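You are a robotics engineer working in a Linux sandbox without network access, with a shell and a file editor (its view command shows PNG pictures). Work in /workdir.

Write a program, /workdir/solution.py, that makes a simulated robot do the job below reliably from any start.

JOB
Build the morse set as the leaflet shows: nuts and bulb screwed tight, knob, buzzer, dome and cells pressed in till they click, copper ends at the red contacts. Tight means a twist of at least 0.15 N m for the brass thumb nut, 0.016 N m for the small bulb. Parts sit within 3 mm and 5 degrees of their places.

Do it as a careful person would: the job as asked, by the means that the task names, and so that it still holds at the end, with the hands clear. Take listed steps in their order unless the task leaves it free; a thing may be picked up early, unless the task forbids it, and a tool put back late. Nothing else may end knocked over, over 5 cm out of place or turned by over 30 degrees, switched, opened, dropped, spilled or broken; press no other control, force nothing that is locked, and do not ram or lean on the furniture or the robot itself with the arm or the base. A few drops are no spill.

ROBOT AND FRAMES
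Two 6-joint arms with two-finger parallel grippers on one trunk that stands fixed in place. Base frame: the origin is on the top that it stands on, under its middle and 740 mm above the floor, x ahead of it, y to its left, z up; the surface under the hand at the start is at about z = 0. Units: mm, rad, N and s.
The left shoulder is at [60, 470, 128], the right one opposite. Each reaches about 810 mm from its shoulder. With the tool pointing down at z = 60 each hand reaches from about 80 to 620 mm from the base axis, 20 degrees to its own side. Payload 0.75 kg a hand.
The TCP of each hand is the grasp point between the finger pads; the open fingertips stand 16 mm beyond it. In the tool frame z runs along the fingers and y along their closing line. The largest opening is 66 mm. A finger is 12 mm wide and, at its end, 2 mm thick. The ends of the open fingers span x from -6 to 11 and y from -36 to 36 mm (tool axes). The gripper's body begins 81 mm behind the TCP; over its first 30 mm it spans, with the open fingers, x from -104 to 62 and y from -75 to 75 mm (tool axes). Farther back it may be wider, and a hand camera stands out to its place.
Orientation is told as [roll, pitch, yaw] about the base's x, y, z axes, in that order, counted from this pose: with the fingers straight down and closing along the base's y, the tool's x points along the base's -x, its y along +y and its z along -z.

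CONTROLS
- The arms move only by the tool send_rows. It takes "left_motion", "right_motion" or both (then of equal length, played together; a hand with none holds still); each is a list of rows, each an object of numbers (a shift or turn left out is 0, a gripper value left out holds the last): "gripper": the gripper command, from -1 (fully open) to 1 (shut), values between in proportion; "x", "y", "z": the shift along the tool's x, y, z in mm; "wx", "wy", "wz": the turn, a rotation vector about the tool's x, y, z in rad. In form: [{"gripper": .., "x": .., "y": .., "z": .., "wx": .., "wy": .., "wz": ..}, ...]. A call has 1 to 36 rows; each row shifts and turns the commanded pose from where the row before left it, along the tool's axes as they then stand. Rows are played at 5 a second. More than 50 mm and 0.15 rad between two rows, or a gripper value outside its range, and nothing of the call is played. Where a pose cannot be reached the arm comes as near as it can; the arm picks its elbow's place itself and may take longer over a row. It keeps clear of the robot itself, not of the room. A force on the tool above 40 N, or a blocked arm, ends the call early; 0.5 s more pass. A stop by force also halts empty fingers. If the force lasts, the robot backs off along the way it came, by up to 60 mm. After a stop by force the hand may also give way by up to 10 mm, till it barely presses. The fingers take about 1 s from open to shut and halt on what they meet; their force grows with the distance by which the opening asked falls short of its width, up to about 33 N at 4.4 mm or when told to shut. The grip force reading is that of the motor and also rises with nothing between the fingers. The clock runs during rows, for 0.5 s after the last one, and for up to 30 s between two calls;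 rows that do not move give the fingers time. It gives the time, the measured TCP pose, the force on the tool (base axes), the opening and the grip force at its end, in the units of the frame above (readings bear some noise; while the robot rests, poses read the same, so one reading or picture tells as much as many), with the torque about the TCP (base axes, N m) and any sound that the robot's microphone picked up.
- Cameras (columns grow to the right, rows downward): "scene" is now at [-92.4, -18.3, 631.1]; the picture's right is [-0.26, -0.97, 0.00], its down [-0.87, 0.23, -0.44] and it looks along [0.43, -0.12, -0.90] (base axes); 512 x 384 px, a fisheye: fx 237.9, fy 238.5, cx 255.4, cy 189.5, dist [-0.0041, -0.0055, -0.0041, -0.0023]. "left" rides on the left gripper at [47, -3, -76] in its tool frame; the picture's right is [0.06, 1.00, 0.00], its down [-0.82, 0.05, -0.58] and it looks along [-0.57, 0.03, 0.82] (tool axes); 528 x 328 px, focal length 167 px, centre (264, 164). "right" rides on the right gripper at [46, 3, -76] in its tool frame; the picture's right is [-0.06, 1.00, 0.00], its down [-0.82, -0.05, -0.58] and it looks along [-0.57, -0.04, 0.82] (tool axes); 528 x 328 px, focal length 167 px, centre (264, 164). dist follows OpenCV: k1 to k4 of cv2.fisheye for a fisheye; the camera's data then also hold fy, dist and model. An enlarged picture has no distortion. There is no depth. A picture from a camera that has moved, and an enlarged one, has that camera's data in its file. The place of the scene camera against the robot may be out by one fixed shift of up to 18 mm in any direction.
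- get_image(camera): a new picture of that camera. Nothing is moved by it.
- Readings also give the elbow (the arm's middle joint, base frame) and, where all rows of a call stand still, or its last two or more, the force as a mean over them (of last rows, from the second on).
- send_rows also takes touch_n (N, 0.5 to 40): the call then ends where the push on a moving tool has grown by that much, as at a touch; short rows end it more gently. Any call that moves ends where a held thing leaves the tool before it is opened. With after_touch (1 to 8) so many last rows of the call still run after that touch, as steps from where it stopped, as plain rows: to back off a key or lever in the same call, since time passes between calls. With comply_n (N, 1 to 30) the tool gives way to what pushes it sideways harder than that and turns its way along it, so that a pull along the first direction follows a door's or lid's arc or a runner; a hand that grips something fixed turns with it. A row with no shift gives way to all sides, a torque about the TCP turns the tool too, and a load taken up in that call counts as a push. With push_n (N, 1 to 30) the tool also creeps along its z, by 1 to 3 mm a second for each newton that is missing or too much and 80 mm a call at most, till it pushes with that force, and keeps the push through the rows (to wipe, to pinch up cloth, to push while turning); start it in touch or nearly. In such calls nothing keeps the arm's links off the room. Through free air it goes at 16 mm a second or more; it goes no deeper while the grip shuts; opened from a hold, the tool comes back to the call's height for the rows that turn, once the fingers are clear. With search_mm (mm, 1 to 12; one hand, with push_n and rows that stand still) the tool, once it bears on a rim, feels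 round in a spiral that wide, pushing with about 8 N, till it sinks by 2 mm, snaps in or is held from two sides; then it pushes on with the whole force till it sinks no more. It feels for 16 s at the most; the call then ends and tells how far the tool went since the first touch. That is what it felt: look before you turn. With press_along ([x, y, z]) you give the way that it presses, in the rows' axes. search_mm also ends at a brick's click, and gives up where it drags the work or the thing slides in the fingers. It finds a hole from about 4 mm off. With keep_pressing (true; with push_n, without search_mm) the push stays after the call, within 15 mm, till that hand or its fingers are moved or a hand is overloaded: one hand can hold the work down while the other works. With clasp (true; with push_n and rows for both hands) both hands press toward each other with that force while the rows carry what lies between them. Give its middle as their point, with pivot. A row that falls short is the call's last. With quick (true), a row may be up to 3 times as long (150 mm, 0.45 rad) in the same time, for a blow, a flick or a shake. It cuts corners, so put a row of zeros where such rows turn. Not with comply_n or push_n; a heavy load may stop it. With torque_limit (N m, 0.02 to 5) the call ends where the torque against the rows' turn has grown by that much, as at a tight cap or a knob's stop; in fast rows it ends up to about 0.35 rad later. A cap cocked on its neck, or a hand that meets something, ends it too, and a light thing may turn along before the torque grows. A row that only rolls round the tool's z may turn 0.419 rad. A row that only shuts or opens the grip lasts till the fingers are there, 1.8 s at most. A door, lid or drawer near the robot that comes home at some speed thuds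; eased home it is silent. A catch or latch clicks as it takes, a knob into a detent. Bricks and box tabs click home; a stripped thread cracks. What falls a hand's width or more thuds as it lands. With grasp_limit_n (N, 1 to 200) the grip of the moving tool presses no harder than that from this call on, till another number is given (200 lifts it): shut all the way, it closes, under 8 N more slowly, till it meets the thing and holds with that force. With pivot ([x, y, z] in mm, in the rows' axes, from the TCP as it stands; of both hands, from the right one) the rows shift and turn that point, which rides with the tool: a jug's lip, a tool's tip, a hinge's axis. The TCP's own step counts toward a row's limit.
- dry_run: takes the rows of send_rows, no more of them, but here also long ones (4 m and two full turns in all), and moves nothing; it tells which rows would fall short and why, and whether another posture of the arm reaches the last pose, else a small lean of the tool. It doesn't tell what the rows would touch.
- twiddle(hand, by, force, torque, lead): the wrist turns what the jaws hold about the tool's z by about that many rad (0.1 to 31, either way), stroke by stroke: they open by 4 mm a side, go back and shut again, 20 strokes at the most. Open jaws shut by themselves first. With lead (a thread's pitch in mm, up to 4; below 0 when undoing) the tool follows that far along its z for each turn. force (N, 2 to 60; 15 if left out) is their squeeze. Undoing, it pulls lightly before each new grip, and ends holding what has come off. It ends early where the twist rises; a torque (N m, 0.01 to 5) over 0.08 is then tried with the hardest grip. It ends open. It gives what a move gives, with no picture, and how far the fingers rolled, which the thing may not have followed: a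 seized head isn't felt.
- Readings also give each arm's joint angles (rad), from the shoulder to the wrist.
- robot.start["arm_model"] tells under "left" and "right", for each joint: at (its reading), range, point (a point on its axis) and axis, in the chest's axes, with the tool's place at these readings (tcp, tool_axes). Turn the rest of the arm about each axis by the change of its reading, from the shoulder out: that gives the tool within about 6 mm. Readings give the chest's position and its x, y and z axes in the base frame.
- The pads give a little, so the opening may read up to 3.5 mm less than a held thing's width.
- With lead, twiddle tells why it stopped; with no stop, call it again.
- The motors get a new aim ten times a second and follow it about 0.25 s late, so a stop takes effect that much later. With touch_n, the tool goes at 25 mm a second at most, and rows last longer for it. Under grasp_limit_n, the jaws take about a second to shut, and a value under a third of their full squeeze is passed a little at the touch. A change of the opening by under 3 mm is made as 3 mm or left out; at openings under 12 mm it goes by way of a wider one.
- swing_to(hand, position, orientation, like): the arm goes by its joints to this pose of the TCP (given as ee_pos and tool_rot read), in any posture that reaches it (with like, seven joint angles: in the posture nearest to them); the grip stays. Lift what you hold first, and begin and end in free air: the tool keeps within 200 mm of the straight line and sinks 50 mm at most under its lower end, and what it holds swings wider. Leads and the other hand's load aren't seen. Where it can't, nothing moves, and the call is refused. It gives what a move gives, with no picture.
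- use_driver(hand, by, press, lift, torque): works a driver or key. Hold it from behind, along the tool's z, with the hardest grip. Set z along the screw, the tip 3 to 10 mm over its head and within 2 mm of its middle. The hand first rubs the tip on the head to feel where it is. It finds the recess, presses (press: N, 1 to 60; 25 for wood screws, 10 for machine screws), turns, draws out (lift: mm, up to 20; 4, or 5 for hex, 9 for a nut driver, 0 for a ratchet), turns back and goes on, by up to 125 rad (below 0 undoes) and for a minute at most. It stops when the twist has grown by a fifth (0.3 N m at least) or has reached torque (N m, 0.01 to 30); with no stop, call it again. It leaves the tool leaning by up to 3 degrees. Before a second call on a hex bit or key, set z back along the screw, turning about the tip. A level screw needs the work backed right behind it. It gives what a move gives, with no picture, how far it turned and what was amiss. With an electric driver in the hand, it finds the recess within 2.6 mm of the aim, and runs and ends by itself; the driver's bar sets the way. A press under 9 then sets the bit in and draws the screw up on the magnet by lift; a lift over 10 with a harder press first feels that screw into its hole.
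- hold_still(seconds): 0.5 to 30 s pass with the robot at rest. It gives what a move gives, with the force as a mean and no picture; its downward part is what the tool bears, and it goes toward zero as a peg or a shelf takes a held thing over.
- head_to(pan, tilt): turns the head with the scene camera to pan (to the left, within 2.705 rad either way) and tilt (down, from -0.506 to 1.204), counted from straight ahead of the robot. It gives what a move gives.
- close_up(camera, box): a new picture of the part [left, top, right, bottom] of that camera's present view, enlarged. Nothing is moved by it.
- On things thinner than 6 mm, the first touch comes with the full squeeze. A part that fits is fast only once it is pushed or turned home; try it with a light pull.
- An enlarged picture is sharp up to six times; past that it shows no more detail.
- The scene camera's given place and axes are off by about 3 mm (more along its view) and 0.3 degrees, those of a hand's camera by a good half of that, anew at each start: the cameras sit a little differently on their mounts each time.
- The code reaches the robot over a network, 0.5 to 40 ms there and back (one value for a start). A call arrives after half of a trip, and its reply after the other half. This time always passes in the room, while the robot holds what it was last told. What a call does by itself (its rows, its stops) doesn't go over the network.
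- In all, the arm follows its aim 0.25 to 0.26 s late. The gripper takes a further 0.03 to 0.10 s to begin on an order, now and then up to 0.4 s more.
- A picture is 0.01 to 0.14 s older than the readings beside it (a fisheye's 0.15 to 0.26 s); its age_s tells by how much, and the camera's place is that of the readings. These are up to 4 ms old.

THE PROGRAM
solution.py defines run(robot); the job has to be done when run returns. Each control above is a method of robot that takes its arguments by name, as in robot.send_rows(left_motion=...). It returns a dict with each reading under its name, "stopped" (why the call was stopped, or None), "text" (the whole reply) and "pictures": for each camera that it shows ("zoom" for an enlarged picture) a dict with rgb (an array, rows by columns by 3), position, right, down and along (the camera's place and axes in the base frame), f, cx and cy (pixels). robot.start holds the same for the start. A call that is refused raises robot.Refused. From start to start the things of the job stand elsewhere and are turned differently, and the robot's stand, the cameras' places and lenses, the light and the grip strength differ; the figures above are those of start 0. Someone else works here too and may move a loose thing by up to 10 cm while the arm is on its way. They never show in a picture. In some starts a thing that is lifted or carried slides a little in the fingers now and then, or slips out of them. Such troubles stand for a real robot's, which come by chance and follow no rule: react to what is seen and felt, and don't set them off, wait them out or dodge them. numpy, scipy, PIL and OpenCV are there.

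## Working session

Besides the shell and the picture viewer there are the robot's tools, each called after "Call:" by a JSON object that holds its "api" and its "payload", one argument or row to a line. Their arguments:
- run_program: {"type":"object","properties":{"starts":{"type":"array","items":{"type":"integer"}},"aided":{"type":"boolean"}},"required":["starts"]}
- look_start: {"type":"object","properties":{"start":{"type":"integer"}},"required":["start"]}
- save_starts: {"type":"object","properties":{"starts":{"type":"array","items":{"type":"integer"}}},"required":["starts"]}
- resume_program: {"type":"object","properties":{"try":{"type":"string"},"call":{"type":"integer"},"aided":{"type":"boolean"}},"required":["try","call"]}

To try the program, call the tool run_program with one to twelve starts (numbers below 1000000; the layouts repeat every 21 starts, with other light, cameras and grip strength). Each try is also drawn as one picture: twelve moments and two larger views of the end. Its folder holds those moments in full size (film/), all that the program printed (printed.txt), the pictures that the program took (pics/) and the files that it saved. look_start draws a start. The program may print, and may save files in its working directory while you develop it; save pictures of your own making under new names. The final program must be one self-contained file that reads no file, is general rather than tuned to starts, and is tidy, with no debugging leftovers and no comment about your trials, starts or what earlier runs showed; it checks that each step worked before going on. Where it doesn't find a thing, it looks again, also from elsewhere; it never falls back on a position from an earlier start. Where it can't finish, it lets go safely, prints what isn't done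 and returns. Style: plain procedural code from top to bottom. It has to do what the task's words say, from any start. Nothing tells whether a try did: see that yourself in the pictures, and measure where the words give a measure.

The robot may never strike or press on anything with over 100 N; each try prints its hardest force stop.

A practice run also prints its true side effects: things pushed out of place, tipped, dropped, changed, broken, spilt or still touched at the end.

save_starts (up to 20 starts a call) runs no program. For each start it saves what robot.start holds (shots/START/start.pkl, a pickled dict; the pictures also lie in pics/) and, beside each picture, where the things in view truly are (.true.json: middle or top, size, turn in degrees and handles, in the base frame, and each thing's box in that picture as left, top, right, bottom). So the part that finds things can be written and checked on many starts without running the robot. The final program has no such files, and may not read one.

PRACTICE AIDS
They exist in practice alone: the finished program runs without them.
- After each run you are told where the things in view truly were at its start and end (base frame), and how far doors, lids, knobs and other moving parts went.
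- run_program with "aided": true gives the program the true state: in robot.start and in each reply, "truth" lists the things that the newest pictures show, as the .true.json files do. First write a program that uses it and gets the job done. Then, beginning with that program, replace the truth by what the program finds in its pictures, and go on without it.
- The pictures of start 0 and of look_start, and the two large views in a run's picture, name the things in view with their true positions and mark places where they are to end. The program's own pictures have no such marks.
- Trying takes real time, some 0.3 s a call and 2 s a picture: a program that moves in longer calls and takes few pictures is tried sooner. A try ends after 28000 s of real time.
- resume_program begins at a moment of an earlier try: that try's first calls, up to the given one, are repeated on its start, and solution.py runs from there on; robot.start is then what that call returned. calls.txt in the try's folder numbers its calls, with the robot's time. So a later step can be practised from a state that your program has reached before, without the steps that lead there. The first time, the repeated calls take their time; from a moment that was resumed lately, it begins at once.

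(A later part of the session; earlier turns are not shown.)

```bash
cd /workdir; ls; ls dev tmp | head -100; wc -l dev/*.py
```

```text
dev
pics
runs
shots
solution.py
start0
tmp
dev:
__pycache__
arm.py
ba.py
ba2.py
boardp.py
build.py
dbg.py
exp.py
find.py
head.txt
job.py
kin.py
plan.py
plot.py
see.py
shapes.py
t1.py
t10.py
t11.py
t2.py
t3.py
t4.py
t5.py
t6.py
t7.py
t8.py
t9.py
vis.py
x0.py

tmp:
a.png
b.png
b1.py
ba.pkl
ba2.pkl
cal1.pkl
d1.py
d2.py
d3.py
d4.py
d5.py
e1.py
e2.py
e3.py
e4.py
e48.py
e49.py
e5.py
e6.py
ed.py
ev.sh
ev2.sh
f1.py
f2.py
f3.py
f4.py
f5.py
f6.py
g1.py
i1.py
insp.py
k1.py
k2.py
k3.py
ld.py
ld2.py
ld3.py
lg.sh
log.txt
mont.py
o1.txt
o2.txt
ortho.py
p1.py
p2.py
pic.py
poses.pkl
res.sh
s1.py
show.py
slip.sh
sn.py
snap
sum.sh
tr.py
tr.sh
x_drop.py
x_slip.py
   294 dev/arm.py
    54 dev/ba.py
    46 dev/ba2.py
    27 dev/boardp.py
    18 dev/build.py
    20 dev/dbg.py
    93 dev/exp.py
   271 dev/find.py
   543 dev/job.py
    40 dev/kin.py
   182 dev/plan.py
    12 dev/plot.py
   155 dev/see.py
   138 dev/shapes.py
    20 dev/t1.py
    36 dev/t10.py
    49 dev/t11.py
    11 dev/t2.py
    25 dev/t3.py
    28 dev/t4.py
    16 dev/t5.py
    15 dev/t6.py
     8 dev/t7.py
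    30 dev/t8.py
    22 dev/t9.py
   285 dev/vis.py
    41 dev/x0.py
  2479 total
```

```bash
cd /workdir; cat dev/job.py
```

```text
from plan import *

# ---------------------------------------------------------------- getting ready


def survey(arms, fallen=None, pan=0.0):
    """Finds the board and the loose parts anew, with both arms out of the way; parts of one kind may have fallen."""
    robot, scene = arms[0]['robot'], arms[0]['scene']
    for arm in arms:
        park(arm)
    pictures = scene_pictures(robot, pan)
    for p in pictures: snap('scene', p)  # DEV
    if not find_board(scene, pictures):
        raise Trouble('the board is not in sight')
    wanted = [kind(name) for name in SEATS if name not in scene['fitted']][any(arm['held'] for arm in arms):]
    scene['loose'] = []
    find_parts(scene, pictures, [sort for sort in wanted if sort != fallen], False)
    find_parts(scene, pictures, [sort for sort in wanted if sort == fallen], True)


def calibrate(arm):
    """Learns the arm's errors from views of the board with the hand turned four ways."""
    side, seen = 1 if arm['hand'] == 'left' else -1, 0
    for x, y, z, yaw in ((-40, 0, 20, 0), (-30, 10, 10, -1.4), (-40, 30, 10, 1.2), (20, 20, 2, -2.4)):
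        spot = apply(board_pose(arm['scene']['place']), (x * side, y, safe_height(arm) + z))
        path = route(arm, pointing_down(spot, yaw * side))
        if path is not None:
            follow(arm, path, 66)
            if seen:
                seen += look_at_board(arm, [photograph(arm)], (0.1, 0.05)) is not None
            elif find_mount(arm):
                seen += look_at_board(arm, [photograph(arm)], (0.5, 0.2), 30) is not None
    if seen < 2:
        raise Trouble('the hand does not see the board')
    arm['calibrated'] = True


def take_over(arms, arm):
    for other in arms:
        if other is not arm:
            park(other)
    if not arm['calibrated']:
        calibrate(arm)


# ---------------------------------------------------------------- taking a part

SEARCH_SPOTS = [(x, y) for y in (0, 220, -220) for x in (230, 110)] + [(330, 420), (330, -420)]


def look_down_on(arms, views, points):
    """A picture of these points from the hand that gets best to one of the views (each a cost and a pose); or None."""
    fingers, around = finger_shape(66), obstacles(arms[0]['scene'])
    options = [(cost + awkwardness(arm, T, fingers, around, 0, TIGHT), arm, T) for arm in arms for cost, T in views]
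    for cost, arm, T in sorted(options, key=lambda option: option[0]):
        if cost < np.inf and workable(arms, arm, T, 2):
            take_over(arms, arm)
            travel(arm, T, 66)
            return {**photograph(arm, points, 38), 'pose': camera_at(arm)}
    return None


def inspect(arms, thing):
    """Looks closely at how a part lies that may have fallen; False if it is not there."""
    sort, guess = thing['kind'], thing['pose']
    shape, around = SHAPES[sort], obstacles(arms[0]['scene'], thing)
    size = np.ptp(corners_of(shape, np.eye(4)), axis=0).max()
    views = [(size / 50 * abs(np.cos(turn)) + back / 20,
              pointing_down(middle_of(shape, guess) + (-back, 0, 57 + size / 2), heading(guess) + turn))
             for turn in np.arange(8) * np.pi / 4 for back in (0, 40)]
    picture = look_down_on(arms, views, corners_of(shape, guess))
    if picture is None:
        return False
    merit, T = recognise([picture], sort, guess, around, 14, 8)
    if sort == 'strip':
        T = end_for_end(picture, T)
    else:
        T = max(T, grounded(sort, T, picture['pose'][:3, 3], around), key=lambda U: middle_of(shape, U)[2])
    import pickle; pickle.dump((picture, sort, guess, around), open('inspect%d.pkl' % CALLS[0], 'wb'))  # DEV
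    note('INSPECT', sort, merit, middle_of(shape, T), np.degrees(attitude(sort, T)))
    snap('inspect', picture, [(shape, inverse(picture['pose']) @ T)])
    thing['fallen'] = tilt_of(T) > 0.04
    thing['pose'] = T if thing['fallen'] else pose(T[:3, 3], (0, 0, heading(T)))
    return merit > 0.35


def forget(scene, thing):
    scene['loose'] = [other for other in scene['loose'] if other is not thing]


def seek(arms, sort, thoroughly):
    """A loose part of this kind. One that the head has not shown is sought with the hands' cameras."""
    scene = arms[0]['scene']
    for spot in [None] + SEARCH_SPOTS * thoroughly:
        if spot is not None:
            views = [(0, pointing_down((spot[0] - back, spot[1], 190), yaw)) for yaw in (0, -0.8, 0.8) for back in (30, -30)]
            picture = look_down_on(arms, views, [(spot[0] + x, spot[1] + y, 0) for x in (-60, 60) for y in (-90, 90)])
            if picture is not None:
                find_parts(scene, [picture], [sort], True)
        for thing in sorted(scene['loose'], key=lambda t: np.linalg.norm(t['pose'][:2, 3] - scene['place'][:2])):
            if thing['kind'] == sort:
                if not thing['fallen'] or inspect(arms, thing):
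                    return thing
                forget(scene, thing)
    raise Trouble('no %s is in sight' % sort)


def locate(arm, thing, search):
    """Measures where a loose part lies; tells how far that is from where it was thought to be."""
    sort, guess = thing['kind'], thing['pose']
    askew = thing['fallen'] or tilt_of(hand_pose(arm), -UP) > 0.1
    height, tilt = (2, 2) if askew else (0.5, 0.3)
    spread = level_scatter(SHAPES[sort], guess, (2 + search, 2 + search, height), (tilt, tilt, 2 + search / 6))
    picture = photograph(arm, corners_of(SHAPES[sort], guess), 8 + 1.2 * search)
    T, share = look_at_part(arm, [picture], sort, guess, spread, obstacles(arm['scene'], thing), search)
    if share < 0.34:
        raise Trouble('the %s is not where it was' % sort)
    step = gap(guess, T) * (1, 1, askew, askew and sort not in ('cell', 'strip'), askew, sort not in ROUND)
    thing['pose'] = nudged(guess, step)
    return np.linalg.norm(step[:3])


def holds(arm):
    return abs(arm['width'] - arm['errand']['grip']['width']) < 3


def check_grip(arm):
    if not holds(arm):
        name, arm['held'] = arm['held'][0], None
        raise Trouble('the %s is not in the fingers' % kind(name))


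def measure_held(arm, pictures, around, loosely):
    """Measures how the part sits in the fingers, where it may have slid or tilted."""
    name, held = arm['held']
    tips = pose((3, 0, 16))
    about_tips = carried(inverse(tips) @ held)

    def fit(tilt, mm, degrees, reaches, penalty):
        guess = hand_pose(arm) @ nudged(tips, (0, 0, 0, 0, tilt, 0)) @ inverse(tips) @ held
        spread = about_tips @ scatter(mm, degrees) @ about_tips.T
        T, share = look_at_part(arm, pictures, name, guess, spread, around, 6 * bool(tilt), reaches)
        return share - penalty, T

    fits, slid = [fit(0, (0.5, 0.25, 0.3), (0.3, 0.4, 0.3), (1, 0.6, 0.5), 0)], ((2, 0.3, 2), (0.4, 4, 0.4), (3, 2, 1, 0.6, 0.6))
    if loosely:
        fits.append(fit(0, *slid, 0.03))
        if max(share for share, _ in fits) < 0.57:
            fits += [fit(tilt, *slid, 0.1) for tilt in (-0.45, -0.3, -0.15, 0.15, 0.3, 0.45)]
    share, T = max(fits, key=lambda found: found[0])
    if share < 0.5:
        raise Trouble('the %s does not sit in the fingers as it should' % kind(name))
    arm['held'] = name, inverse(hand_pose(arm)) @ T
    note('  held', arm['held'][1][:3, 3], np.degrees(Rotation.from_matrix(arm['held'][1][:3, :3] @ DOWN).as_euler('xyz')))


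def close_on(arm, name, T):
    """Lowers the open fingers around the part that lies at this pose, and shuts them."""
    grip = arm['errand']['grip']['pose']
    target = T @ grip
    move(arm, (raised(target, 19), 2), (target, 2))
    home_in(arm, target, 1.2, 1.2, 4)
    if np.hypot(*miss(arm, target)) > 3.6:
        raise Trouble('the fingers do not get down around the %s' % kind(name))
    relax(arm)
    held = inverse(hand_pose(arm)) @ T
    set_fingers(arm, 0, grasp_limit_n=PARTS[kind(name)]['squeeze'])
    held[1, 3] = inverse(grip)[1, 3]
    arm['held'] = name, held
    check_grip(arm)


def fetch(arms, name, attempt):
    """Picks up a loose part of this kind; gives the arm that holds it."""
    thing = seek(arms, kind(name), attempt > 0)
    for _ in range(4):
        arm, errand = plan_errand(arms, name, thing, attempt)
        take_over(arms, arm)
        travel(arm, raised(thing['pose'] @ errand['grip']['pose'], 55), 66)
        if locate(arm, thing, 25) < 15:
            break
    else:
        raise Trouble('the %s does not stay put' % kind(name))
    move(arm, (raised(thing['pose'] @ errand['grip']['pose'], 22), 10), opening=errand['grip']['open'])
    locate(arm, thing, 3)
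    arm['errand'], arm['clicked'] = errand, False
    arm['scene']['missed'].append(thing['pose'] @ errand['grip']['pose'])
    close_on(arm, name, thing['pose'])
    forget(arm['scene'], thing)
    here = hand_pose(arm)
    move(arm, (raised(here, 18), 2.5), (raised(here, max(30, safe_height(arm, here) - here[2, 3])), 10))
    check_grip(arm)
    arm['scene']['missed'].clear()
    return arm


# ---------------------------------------------------------------- fitting a part


def sight(arm, seat, loosely=False):
    """Measures the board and the held part; gives the seat's pose."""
    check_grip(arm)
    name, held = arm['held']
    shape, scene = SHAPES[kind(name)], arm['scene']
    both = np.r_[corners_of(shape, hand_pose(arm) @ held), corners_of(shape, board_pose(scene['place']) @ seat)]
    pictures = [photograph(arm), photograph(arm, both)]
    board = track_board(arm, pictures)
    measure_held(arm, pictures, [(assembly(scene), board)], loosely)
    note('  off seat', gap(board @ seat, hand_pose(arm) @ arm['held'][1]) * [1, 1, 1, 57.3, 57.3, 57.3])
    return board @ seat


def holding_at(arm, T, height):
    """The hand's pose that has the held part so far above this pose."""
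    return raised(T @ inverse(arm['held'][1]), height)


def sight_pin(arm):
    """Looks past the held knob at the strip, whose holes have some play, and moves the knob's seat onto its pin."""
    scene, errand, seat = arm['scene'], arm['errand'], SEATS['strip']
    pin = board_pose(scene['place']) @ errand['seat']
    travel(arm, holding_at(arm, pin, 25) @ pose((-16, 0, 0)))
    pictures = [photograph(arm), photograph(arm, corners_of(SHAPES['knob'], pin), 14)]
    board = track_board(arm, pictures)
    about_studs = carried(inverse(SEATS['spacer']) @ seat)
    spread = about_studs @ scatter((0.6, 0.6, 0.3), (0.1, 0.2, 1.0)) @ about_studs.T
    around = [(assembly(scene, 'strip'), board), (SHAPES['knob'], hand_pose(arm) @ arm['held'][1])]
    T, share = look_at_part(arm, pictures, 'strip', board @ seat, spread, around)
    if share > 0.55:
        seat = nudged(seat, gap(board @ seat, T) * (1, 1, 0, 0, 0, 1))
        scene['fitted']['strip'] = placed(SHAPES['strip'], seat, 1.0)
        errand['seat'][:2, 3] = (seat @ inverse(SEATS['strip']) @ SEATS['knob'])[:2, 3]
        note('KNOB SEAT', errand['seat'][:3, 3])


def way_in(sort):
    """The steps into the seat, as shifts along the part and heights.

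    A cell first lowers its flat end between the walls, using the room beside its nub, and then slides back."""
    entry, stop = PARTS[sort]['entry'], PARTS[sort]['stop']
    if sort == 'cell':
        return [[(1, entry + 2.5), (1, 12)], [(-0.4, 11.5), (0, stop)]]
    return [[(0, entry + 2.5), (0, max(entry - 6, stop))]] + [[(0, stop)]] * (entry - 6 > stop)


def lower(arm, goal, steps):
    """Lowers the held part step by step; False if something holds it up."""
    for legs in steps:
        targets = [holding_at(arm, goal @ pose((shift, 0, 0)), height) for shift, height in legs]
        move(arm, *[(target, 1.4) for target in targets])
        if miss(arm, targets[-1])[1] > 3.5:
            return False
    return True


def put_on(arm, name):
    """Brings the held part over its seat and lowers it, each try a little farther aside; gives the seat's pose."""
    errand, steps = arm['errand'], way_in(kind(name))
    if name == 'knob':
        sight_pin(arm)
    seat, hover, stop = errand['seat'], steps[0][0][1] + 3.5, steps[-1][-1][1]
    travel(arm, holding_at(arm, board_pose(arm['scene']['place']) @ seat, hover + 7))
    for _ in range(6):
        aside = pose(rotation=(0, 0, 2.4 * errand['misses']))[:3, 0] * min(1.2, 0.15 * errand['misses'])
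        goal = pose(aside) @ sight(arm, seat, True)
        move(arm, (holding_at(arm, goal @ pose((steps[0][0][0], 0, 0)), hover), 1.5))
        goal = pose(aside) @ sight(arm, seat)
        if lower(arm, goal, steps):
            goal = sight(arm, seat, True)
            off = (hand_pose(arm) @ arm['held'][1] - goal)[:3, 3]
            if np.hypot(*off[:2]) < 2 and off[2] < stop + 2.5:
                return goal
        errand['misses'] += 1
        move(arm, (holding_at(arm, goal, hover + 6), 2.5))
    raise Trouble('the %s does not go on' % kind(name))


def let_go(arm, opening):
    relax(arm)
    set_fingers(arm, opening)
    arm['held'] = None
    move(arm, (hand_pose(arm) @ pose((0, 0, -24)), 4))


def set_down(arm, T):
    """Lays the held part down loosely at this pose. A leaning hand is less exact, so it first sights the board."""
    errand, thing = arm['errand'], arm['errand']['thing']
    spot = inverse(board_pose(arm['scene']['place'])) @ T
    travel(arm, holding_at(arm, T, 16))
    if tilt_of(hand_pose(arm), -UP) > 0.3 and np.hypot(*spot[:2, 3]) < 80:
        T = sight(arm, spot, True)
    plainly = lower(arm, T, [[(0, 6)], [(0, 0.8)]]) and errand['usual']
    let_go(arm, errand['grip']['open'])
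    thing.update(relayed=abs(tilt_of(T) - tilt_of(thing['pose'])) < 0.25, fallen=not plainly, pose=T)
    arm['scene']['loose'].append(thing)
    arm['errand'] = None


def press_home(arm, goal):
    name, target = arm['held'][0], holding_at(arm, goal, 0)
    for force in (5, 10, 16, 22, 28):
        if not arm['clicked']:
            press(arm, target, force)
    if not arm['clicked']:
        arm['held'] = None
        raise Trouble('the %s does not click in' % kind(name))


def look_at_fitted(arm, name, seat, height):
    """The seat's pose, and the step from it to the part (None if unseen), which should stand so high above it."""
    shape, scene = SHAPES[kind(name)], arm['scene']
    above = raised(seat, height)
    pictures = [photograph(arm), photograph(arm, corners_of(shape, board_pose(scene['place']) @ above), 14)]
    board = track_board(arm, pictures, [(shape, above)])
    T, share = look_at_part(arm, pictures, name, board @ above, scatter((1.5, 1.5, 2), 1.5), [(assembly(scene), board)])
    note('  fitted', gap(board @ seat, T) * [1, 1, 1, 57.3, 57.3, 57.3])
    return board @ seat, gap(board @ seat, T) if share > 0.55 else None


# ---------------------------------------------------------------- screwing a part down


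def stroke_range(arm):
    """The yaws between which the hand can roll here, from counterclockwise to clockwise."""
    yaw, limits = yaw_of(hand_pose(arm)), []
    for way in (1, -1):
        for limit in way * np.arange(2.4, -1, -0.4):
            path = [arm['joints'] + arm['spin'] * angle for angle in np.linspace(0, yaw - limit, 8)]
            if abs(path[-1][5]) < 2.9 and dry_run(arm, path):
                limits.append(limit)
                break
    if len(limits) < 2 or limits[0] - limits[1] < 0.7:
        raise Trouble('the hand has no room to turn')
    note('strokes', yaw, limits)
    return limits


def regrip(arm, name, height, yaw, aside):
    """Opens, rolls back, looks, and brings the open fingers around the part again; gives its axis and its height."""
    part = PARTS[kind(name)]
    relax(arm)
    roll(arm, yaw_of(hand_pose(arm)) - yaw, 0.4, part['width'] + 11)
    settle_aim(arm)
    goal, off = look_at_fitted(arm, name, SEATS[name], max(0, height - 0.5))
    if off is None:
        raise Trouble('the %s is not in its place' % kind(name))
    home_in(arm, pointing_down(goal[:3, 3] + (part['tips'] - 0.5) * UP, yaw) @ pose((-aside, 0, -16)), 0.9, 1.3)
    return goal[:3, 3], off[2]


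def stroke(arm, angle, rate, axis, home):
    """Shuts the fingers and turns; a little off the axis, which works against the creeping of the light board."""
    free = roll(arm, angle, rate, 0, axis + np.clip((home - axis) / 6, -0.6, 0.6), torque_limit=0.11)
    note('  stroke', 'twist', twist(arm), free, arm['scene']['place'])
    return free


def tighten(arm, axis, enough):
    """Turns the nut in small steps until the wrist feels enough twist; gives the most that it felt."""
    set_fingers(arm, 0)
    press(arm, hand_pose(arm), 6)
    most = 0
    for _ in range(8):
        if most < enough:
            roll(arm, 0.08, 0.1, about=axis)
            most = max(most, twist(arm))
            note('    twist', twist(arm), arm['width'], arm['reading'][arm['hand'] + '_moment'], arm['reading'][arm['hand'] + '_grip_force'])
    return most


def screw_nut(arm, name, height, first, last, home):
    """Runs the nut down until it resists, then tightens it. Where the fingers keep slipping, less margin has to do."""
    enough = NUT_TWIST + 0.06
    for _ in range(int(70 / (first - last)) + 2):
        axis, height = regrip(arm, name, height, first, 1)
        if stroke(arm, first - last, 0.25 if height > 2.5 else 0.13, axis, home) and twist(arm) < 0.17:
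            continue
        axis, height = regrip(arm, name, height, min(first, last + 2), 3.5)
        felt = tighten(arm, axis, enough) if height < 2.5 else 0
        if felt >= enough:
            return
        if felt > NUT_TWIST:
            enough = max(enough - 0.02, NUT_TWIST)
    raise Trouble('the nut does not get tight')


def screw_bulb(arm, name, height, first, last, home):
    """Turns the bulb with a light grip until it is down and the fingers slide on the glass."""
    heights, stiff = [height], False
    for _ in range(int(40 / (first - last)) + 3):
        axis, height = regrip(arm, name, heights[-1], first, 1.5)
        earlier = heights[max(0, len(heights) - int(np.ceil(3 / (first - last))))]
        if stiff and height < 2.8 and earlier - height < 0.35:
            return
        heights.append(height)
        stiff = not stroke(arm, first - last, 0.25, axis, home) or twist(arm) > BULB_TWIST
    raise Trouble('the bulb does not get tight')


def screw_home(arm, goal):
    name, held = arm['held']
    height = (hand_pose(arm) @ held - goal)[2, 3]
    first, last = stroke_range(arm)
    if height > 3:
        press(arm, holding_at(arm, goal, min(height, PARTS[kind(name)]['stop'])), 2)
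        roll(arm, yaw_of(hand_pose(arm)) - last, 0.2, about=goal[:3, 3])
    arm['held'] = None
    (screw_bulb if name == 'bulb' else screw_nut)(arm, name, height, first, last, goal[:3, 3])


# ---------------------------------------------------------------- the job

ATTEMPTS = 6


def retake(arm, name):
    """Takes hold of a part again that was left on its seat; gives the seat's pose, or None if it is not there."""
    errand, stop = arm['errand'], PARTS[kind(name)]['stop']
    above = raised(board_pose(arm['scene']['place']) @ errand['seat'] @ errand['grip']['pose'], stop + 22)
    travel(arm, above, errand['grip']['open'])
    for height in (0, stop):
        goal, off = look_at_fitted(arm, name, errand['seat'], height)
        if off is not None and np.hypot(*off[:2]) < 2.5 and np.abs(off[3:]).max() < 0.07:
            close_on(arm, name, goal @ pose(off[:3]))
            return goal
    arm['errand'] = None
    return None


def leave_standing(arms, arm, name):
    """Lets go of a part on its seat, for a hand to take it again from straight above."""
    thing = {'kind': kind(name), 'pose': hand_pose(arm) @ arm['held'][1]}
    let_go(arm, arm['errand']['grip']['open'])
    arm['errand'] = None
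    arm, errand = plan_errand(arms, name, thing, 0)
    take_over(arms, arm)
    arm['errand'] = errand


def bring(arms, name, attempt):
    """Gets the part onto its seat, by way of a waiting place if need be; gives the arm that holds it, and the seat."""
    for _ in range(7):
        arm = next((arm for arm in arms if arm['errand']), None) or fetch(arms, name, attempt)
        if arm['held'] and not arm['errand']['direct']:
            set_down(arm, board_pose(arm['scene']['place']) @ arm['errand']['seat'])
            continue
        goal = put_on(arm, name) if arm['held'] else retake(arm, name)
        if goal is not None:
            if PARTS[kind(name)]['fix'] != 'screw' or tilt_of(hand_pose(arm), -UP) < 0.12:
                return arm, goal
            leave_standing(arms, arm, name)
    raise Trouble('no hand can bring the %s to its place' % kind(name))


def fit_part(arms, name, attempt):
    part, scene = PARTS[kind(name)], arms[0]['scene']
    arm, goal = bring(arms, name, attempt)
    if part['fix'] == 'press':
        press_home(arm, goal)
    if part['fix'] == 'screw':
        screw_home(arm, goal)
    let_go(arm, part['open'])
    seat = arm['errand']['seat']
    _, off = look_at_fitted(arm, name, seat, 0)
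    if off is None or np.hypot(*off[:2]) > 2.9 or abs(off[2]) > 4.5 or np.abs(off[3:]).max() > 0.08:
        raise Trouble('the %s does not sit right' % kind(name))
    scene['fitted'][name], arm['errand'] = placed(SHAPES[kind(name)], seat, 0.4), None
    scene['loose'] = [t for t in scene['loose'] if np.linalg.norm((t['pose'] - goal)[:2, 3]) > 15]


def back_off(arms, patience):
    """Frees the hands after a trouble. A held part stays in the fingers, unless it has had too many setbacks."""
    for arm in arms:
        after_stop(arm)
        if arm['held'] and holds(arm):
            arm['errand']['setbacks'] += 1
            if arm['errand']['setbacks'] > patience:
                set_down(arm, arm['errand']['thing']['pose'])
            continue
        arm['held'] = None
        if arm['errand'] and not arm['errand']['direct']:
            arm['errand'] = None
        if hand_pose(arm)[2, 3] < safe_height(arm):
            let_go(arm, min(66, arm['width'] + 14))


def run(robot):
    scene = {'place': np.array([170.0, 0, -np.pi / 2]), 'leaflet': pose((400, 0, 0)), 'trays': [], 'loose': [],
             'fitted': {}, 'missed': []}
    arms = [new_arm(robot, hand, scene) for hand in HANDS]
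    build(arms)


def build(arms):
    scene = arms[0]['scene']
    for name in SEATS:
        if name in scene['fitted']: continue  # DEV
        dump(arms, name)  # DEV
        for attempt in range(ATTEMPTS):
            try:
                if attempt:
                    back_off(arms, 2)
                    survey(arms, kind(name), 0.2 * (attempt % 3 - 1))
                elif not scene['loose']:
                    survey(arms)
                fit_part(arms, name, attempt)
                break
            except (Trouble, arms[0]['robot'].Refused, np.linalg.LinAlgError) as trouble:
                print('%s: %s' % (name, trouble))
                note('TROUBLE', name, trouble, 'call', CALLS[0])
        else:
            break
    finish(arms)


def finish(arms):
    """Lets go, takes the hands away, and tells what is left to do."""
    try:
        back_off(arms, 0)
        for arm in arms:
            park(arm)
    except Trouble as trouble:
        print('The hands are not parked: %s' % trouble)
    left = [name for name in SEATS if name not in arms[0]['scene']['fitted']]
    print('Not done: ' + ', '.join(left) if left else 'The morse set is built.')


# DEV
def dump(arms, tag):
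    import pickle
    pickle.dump([{k: v for k, v in a.items() if k not in ('robot', 'reading')} | {'calls': CALLS[0]} for a in arms], open(tag.replace(' ', '') + '.pkl', 'wb'))
    note('STEP', tag, 'call', CALLS[0], 'time', arms[0]['reading']['time'], arms[1]['reading']['time'])
def load(robot, path):
    import pickle
    arms = pickle.load(open(path, 'rb'))
    for a in arms: a['robot'] = robot; a['reading'] = {'time': 0}; a.setdefault('errand', None)
    CALLS[0] = arms[0].get('calls', 88)
    sc = arms[0]['scene']
    sc['trays'] = [(KEY_TRAY if len(t) == len(KEY_TRAY) else LAMP_TRAY, T) for t, T in sc['trays']]
    sc.setdefault('missed', [])
    for t in sc['loose']: t.setdefault('fallen', False)
    return arms
# END
```

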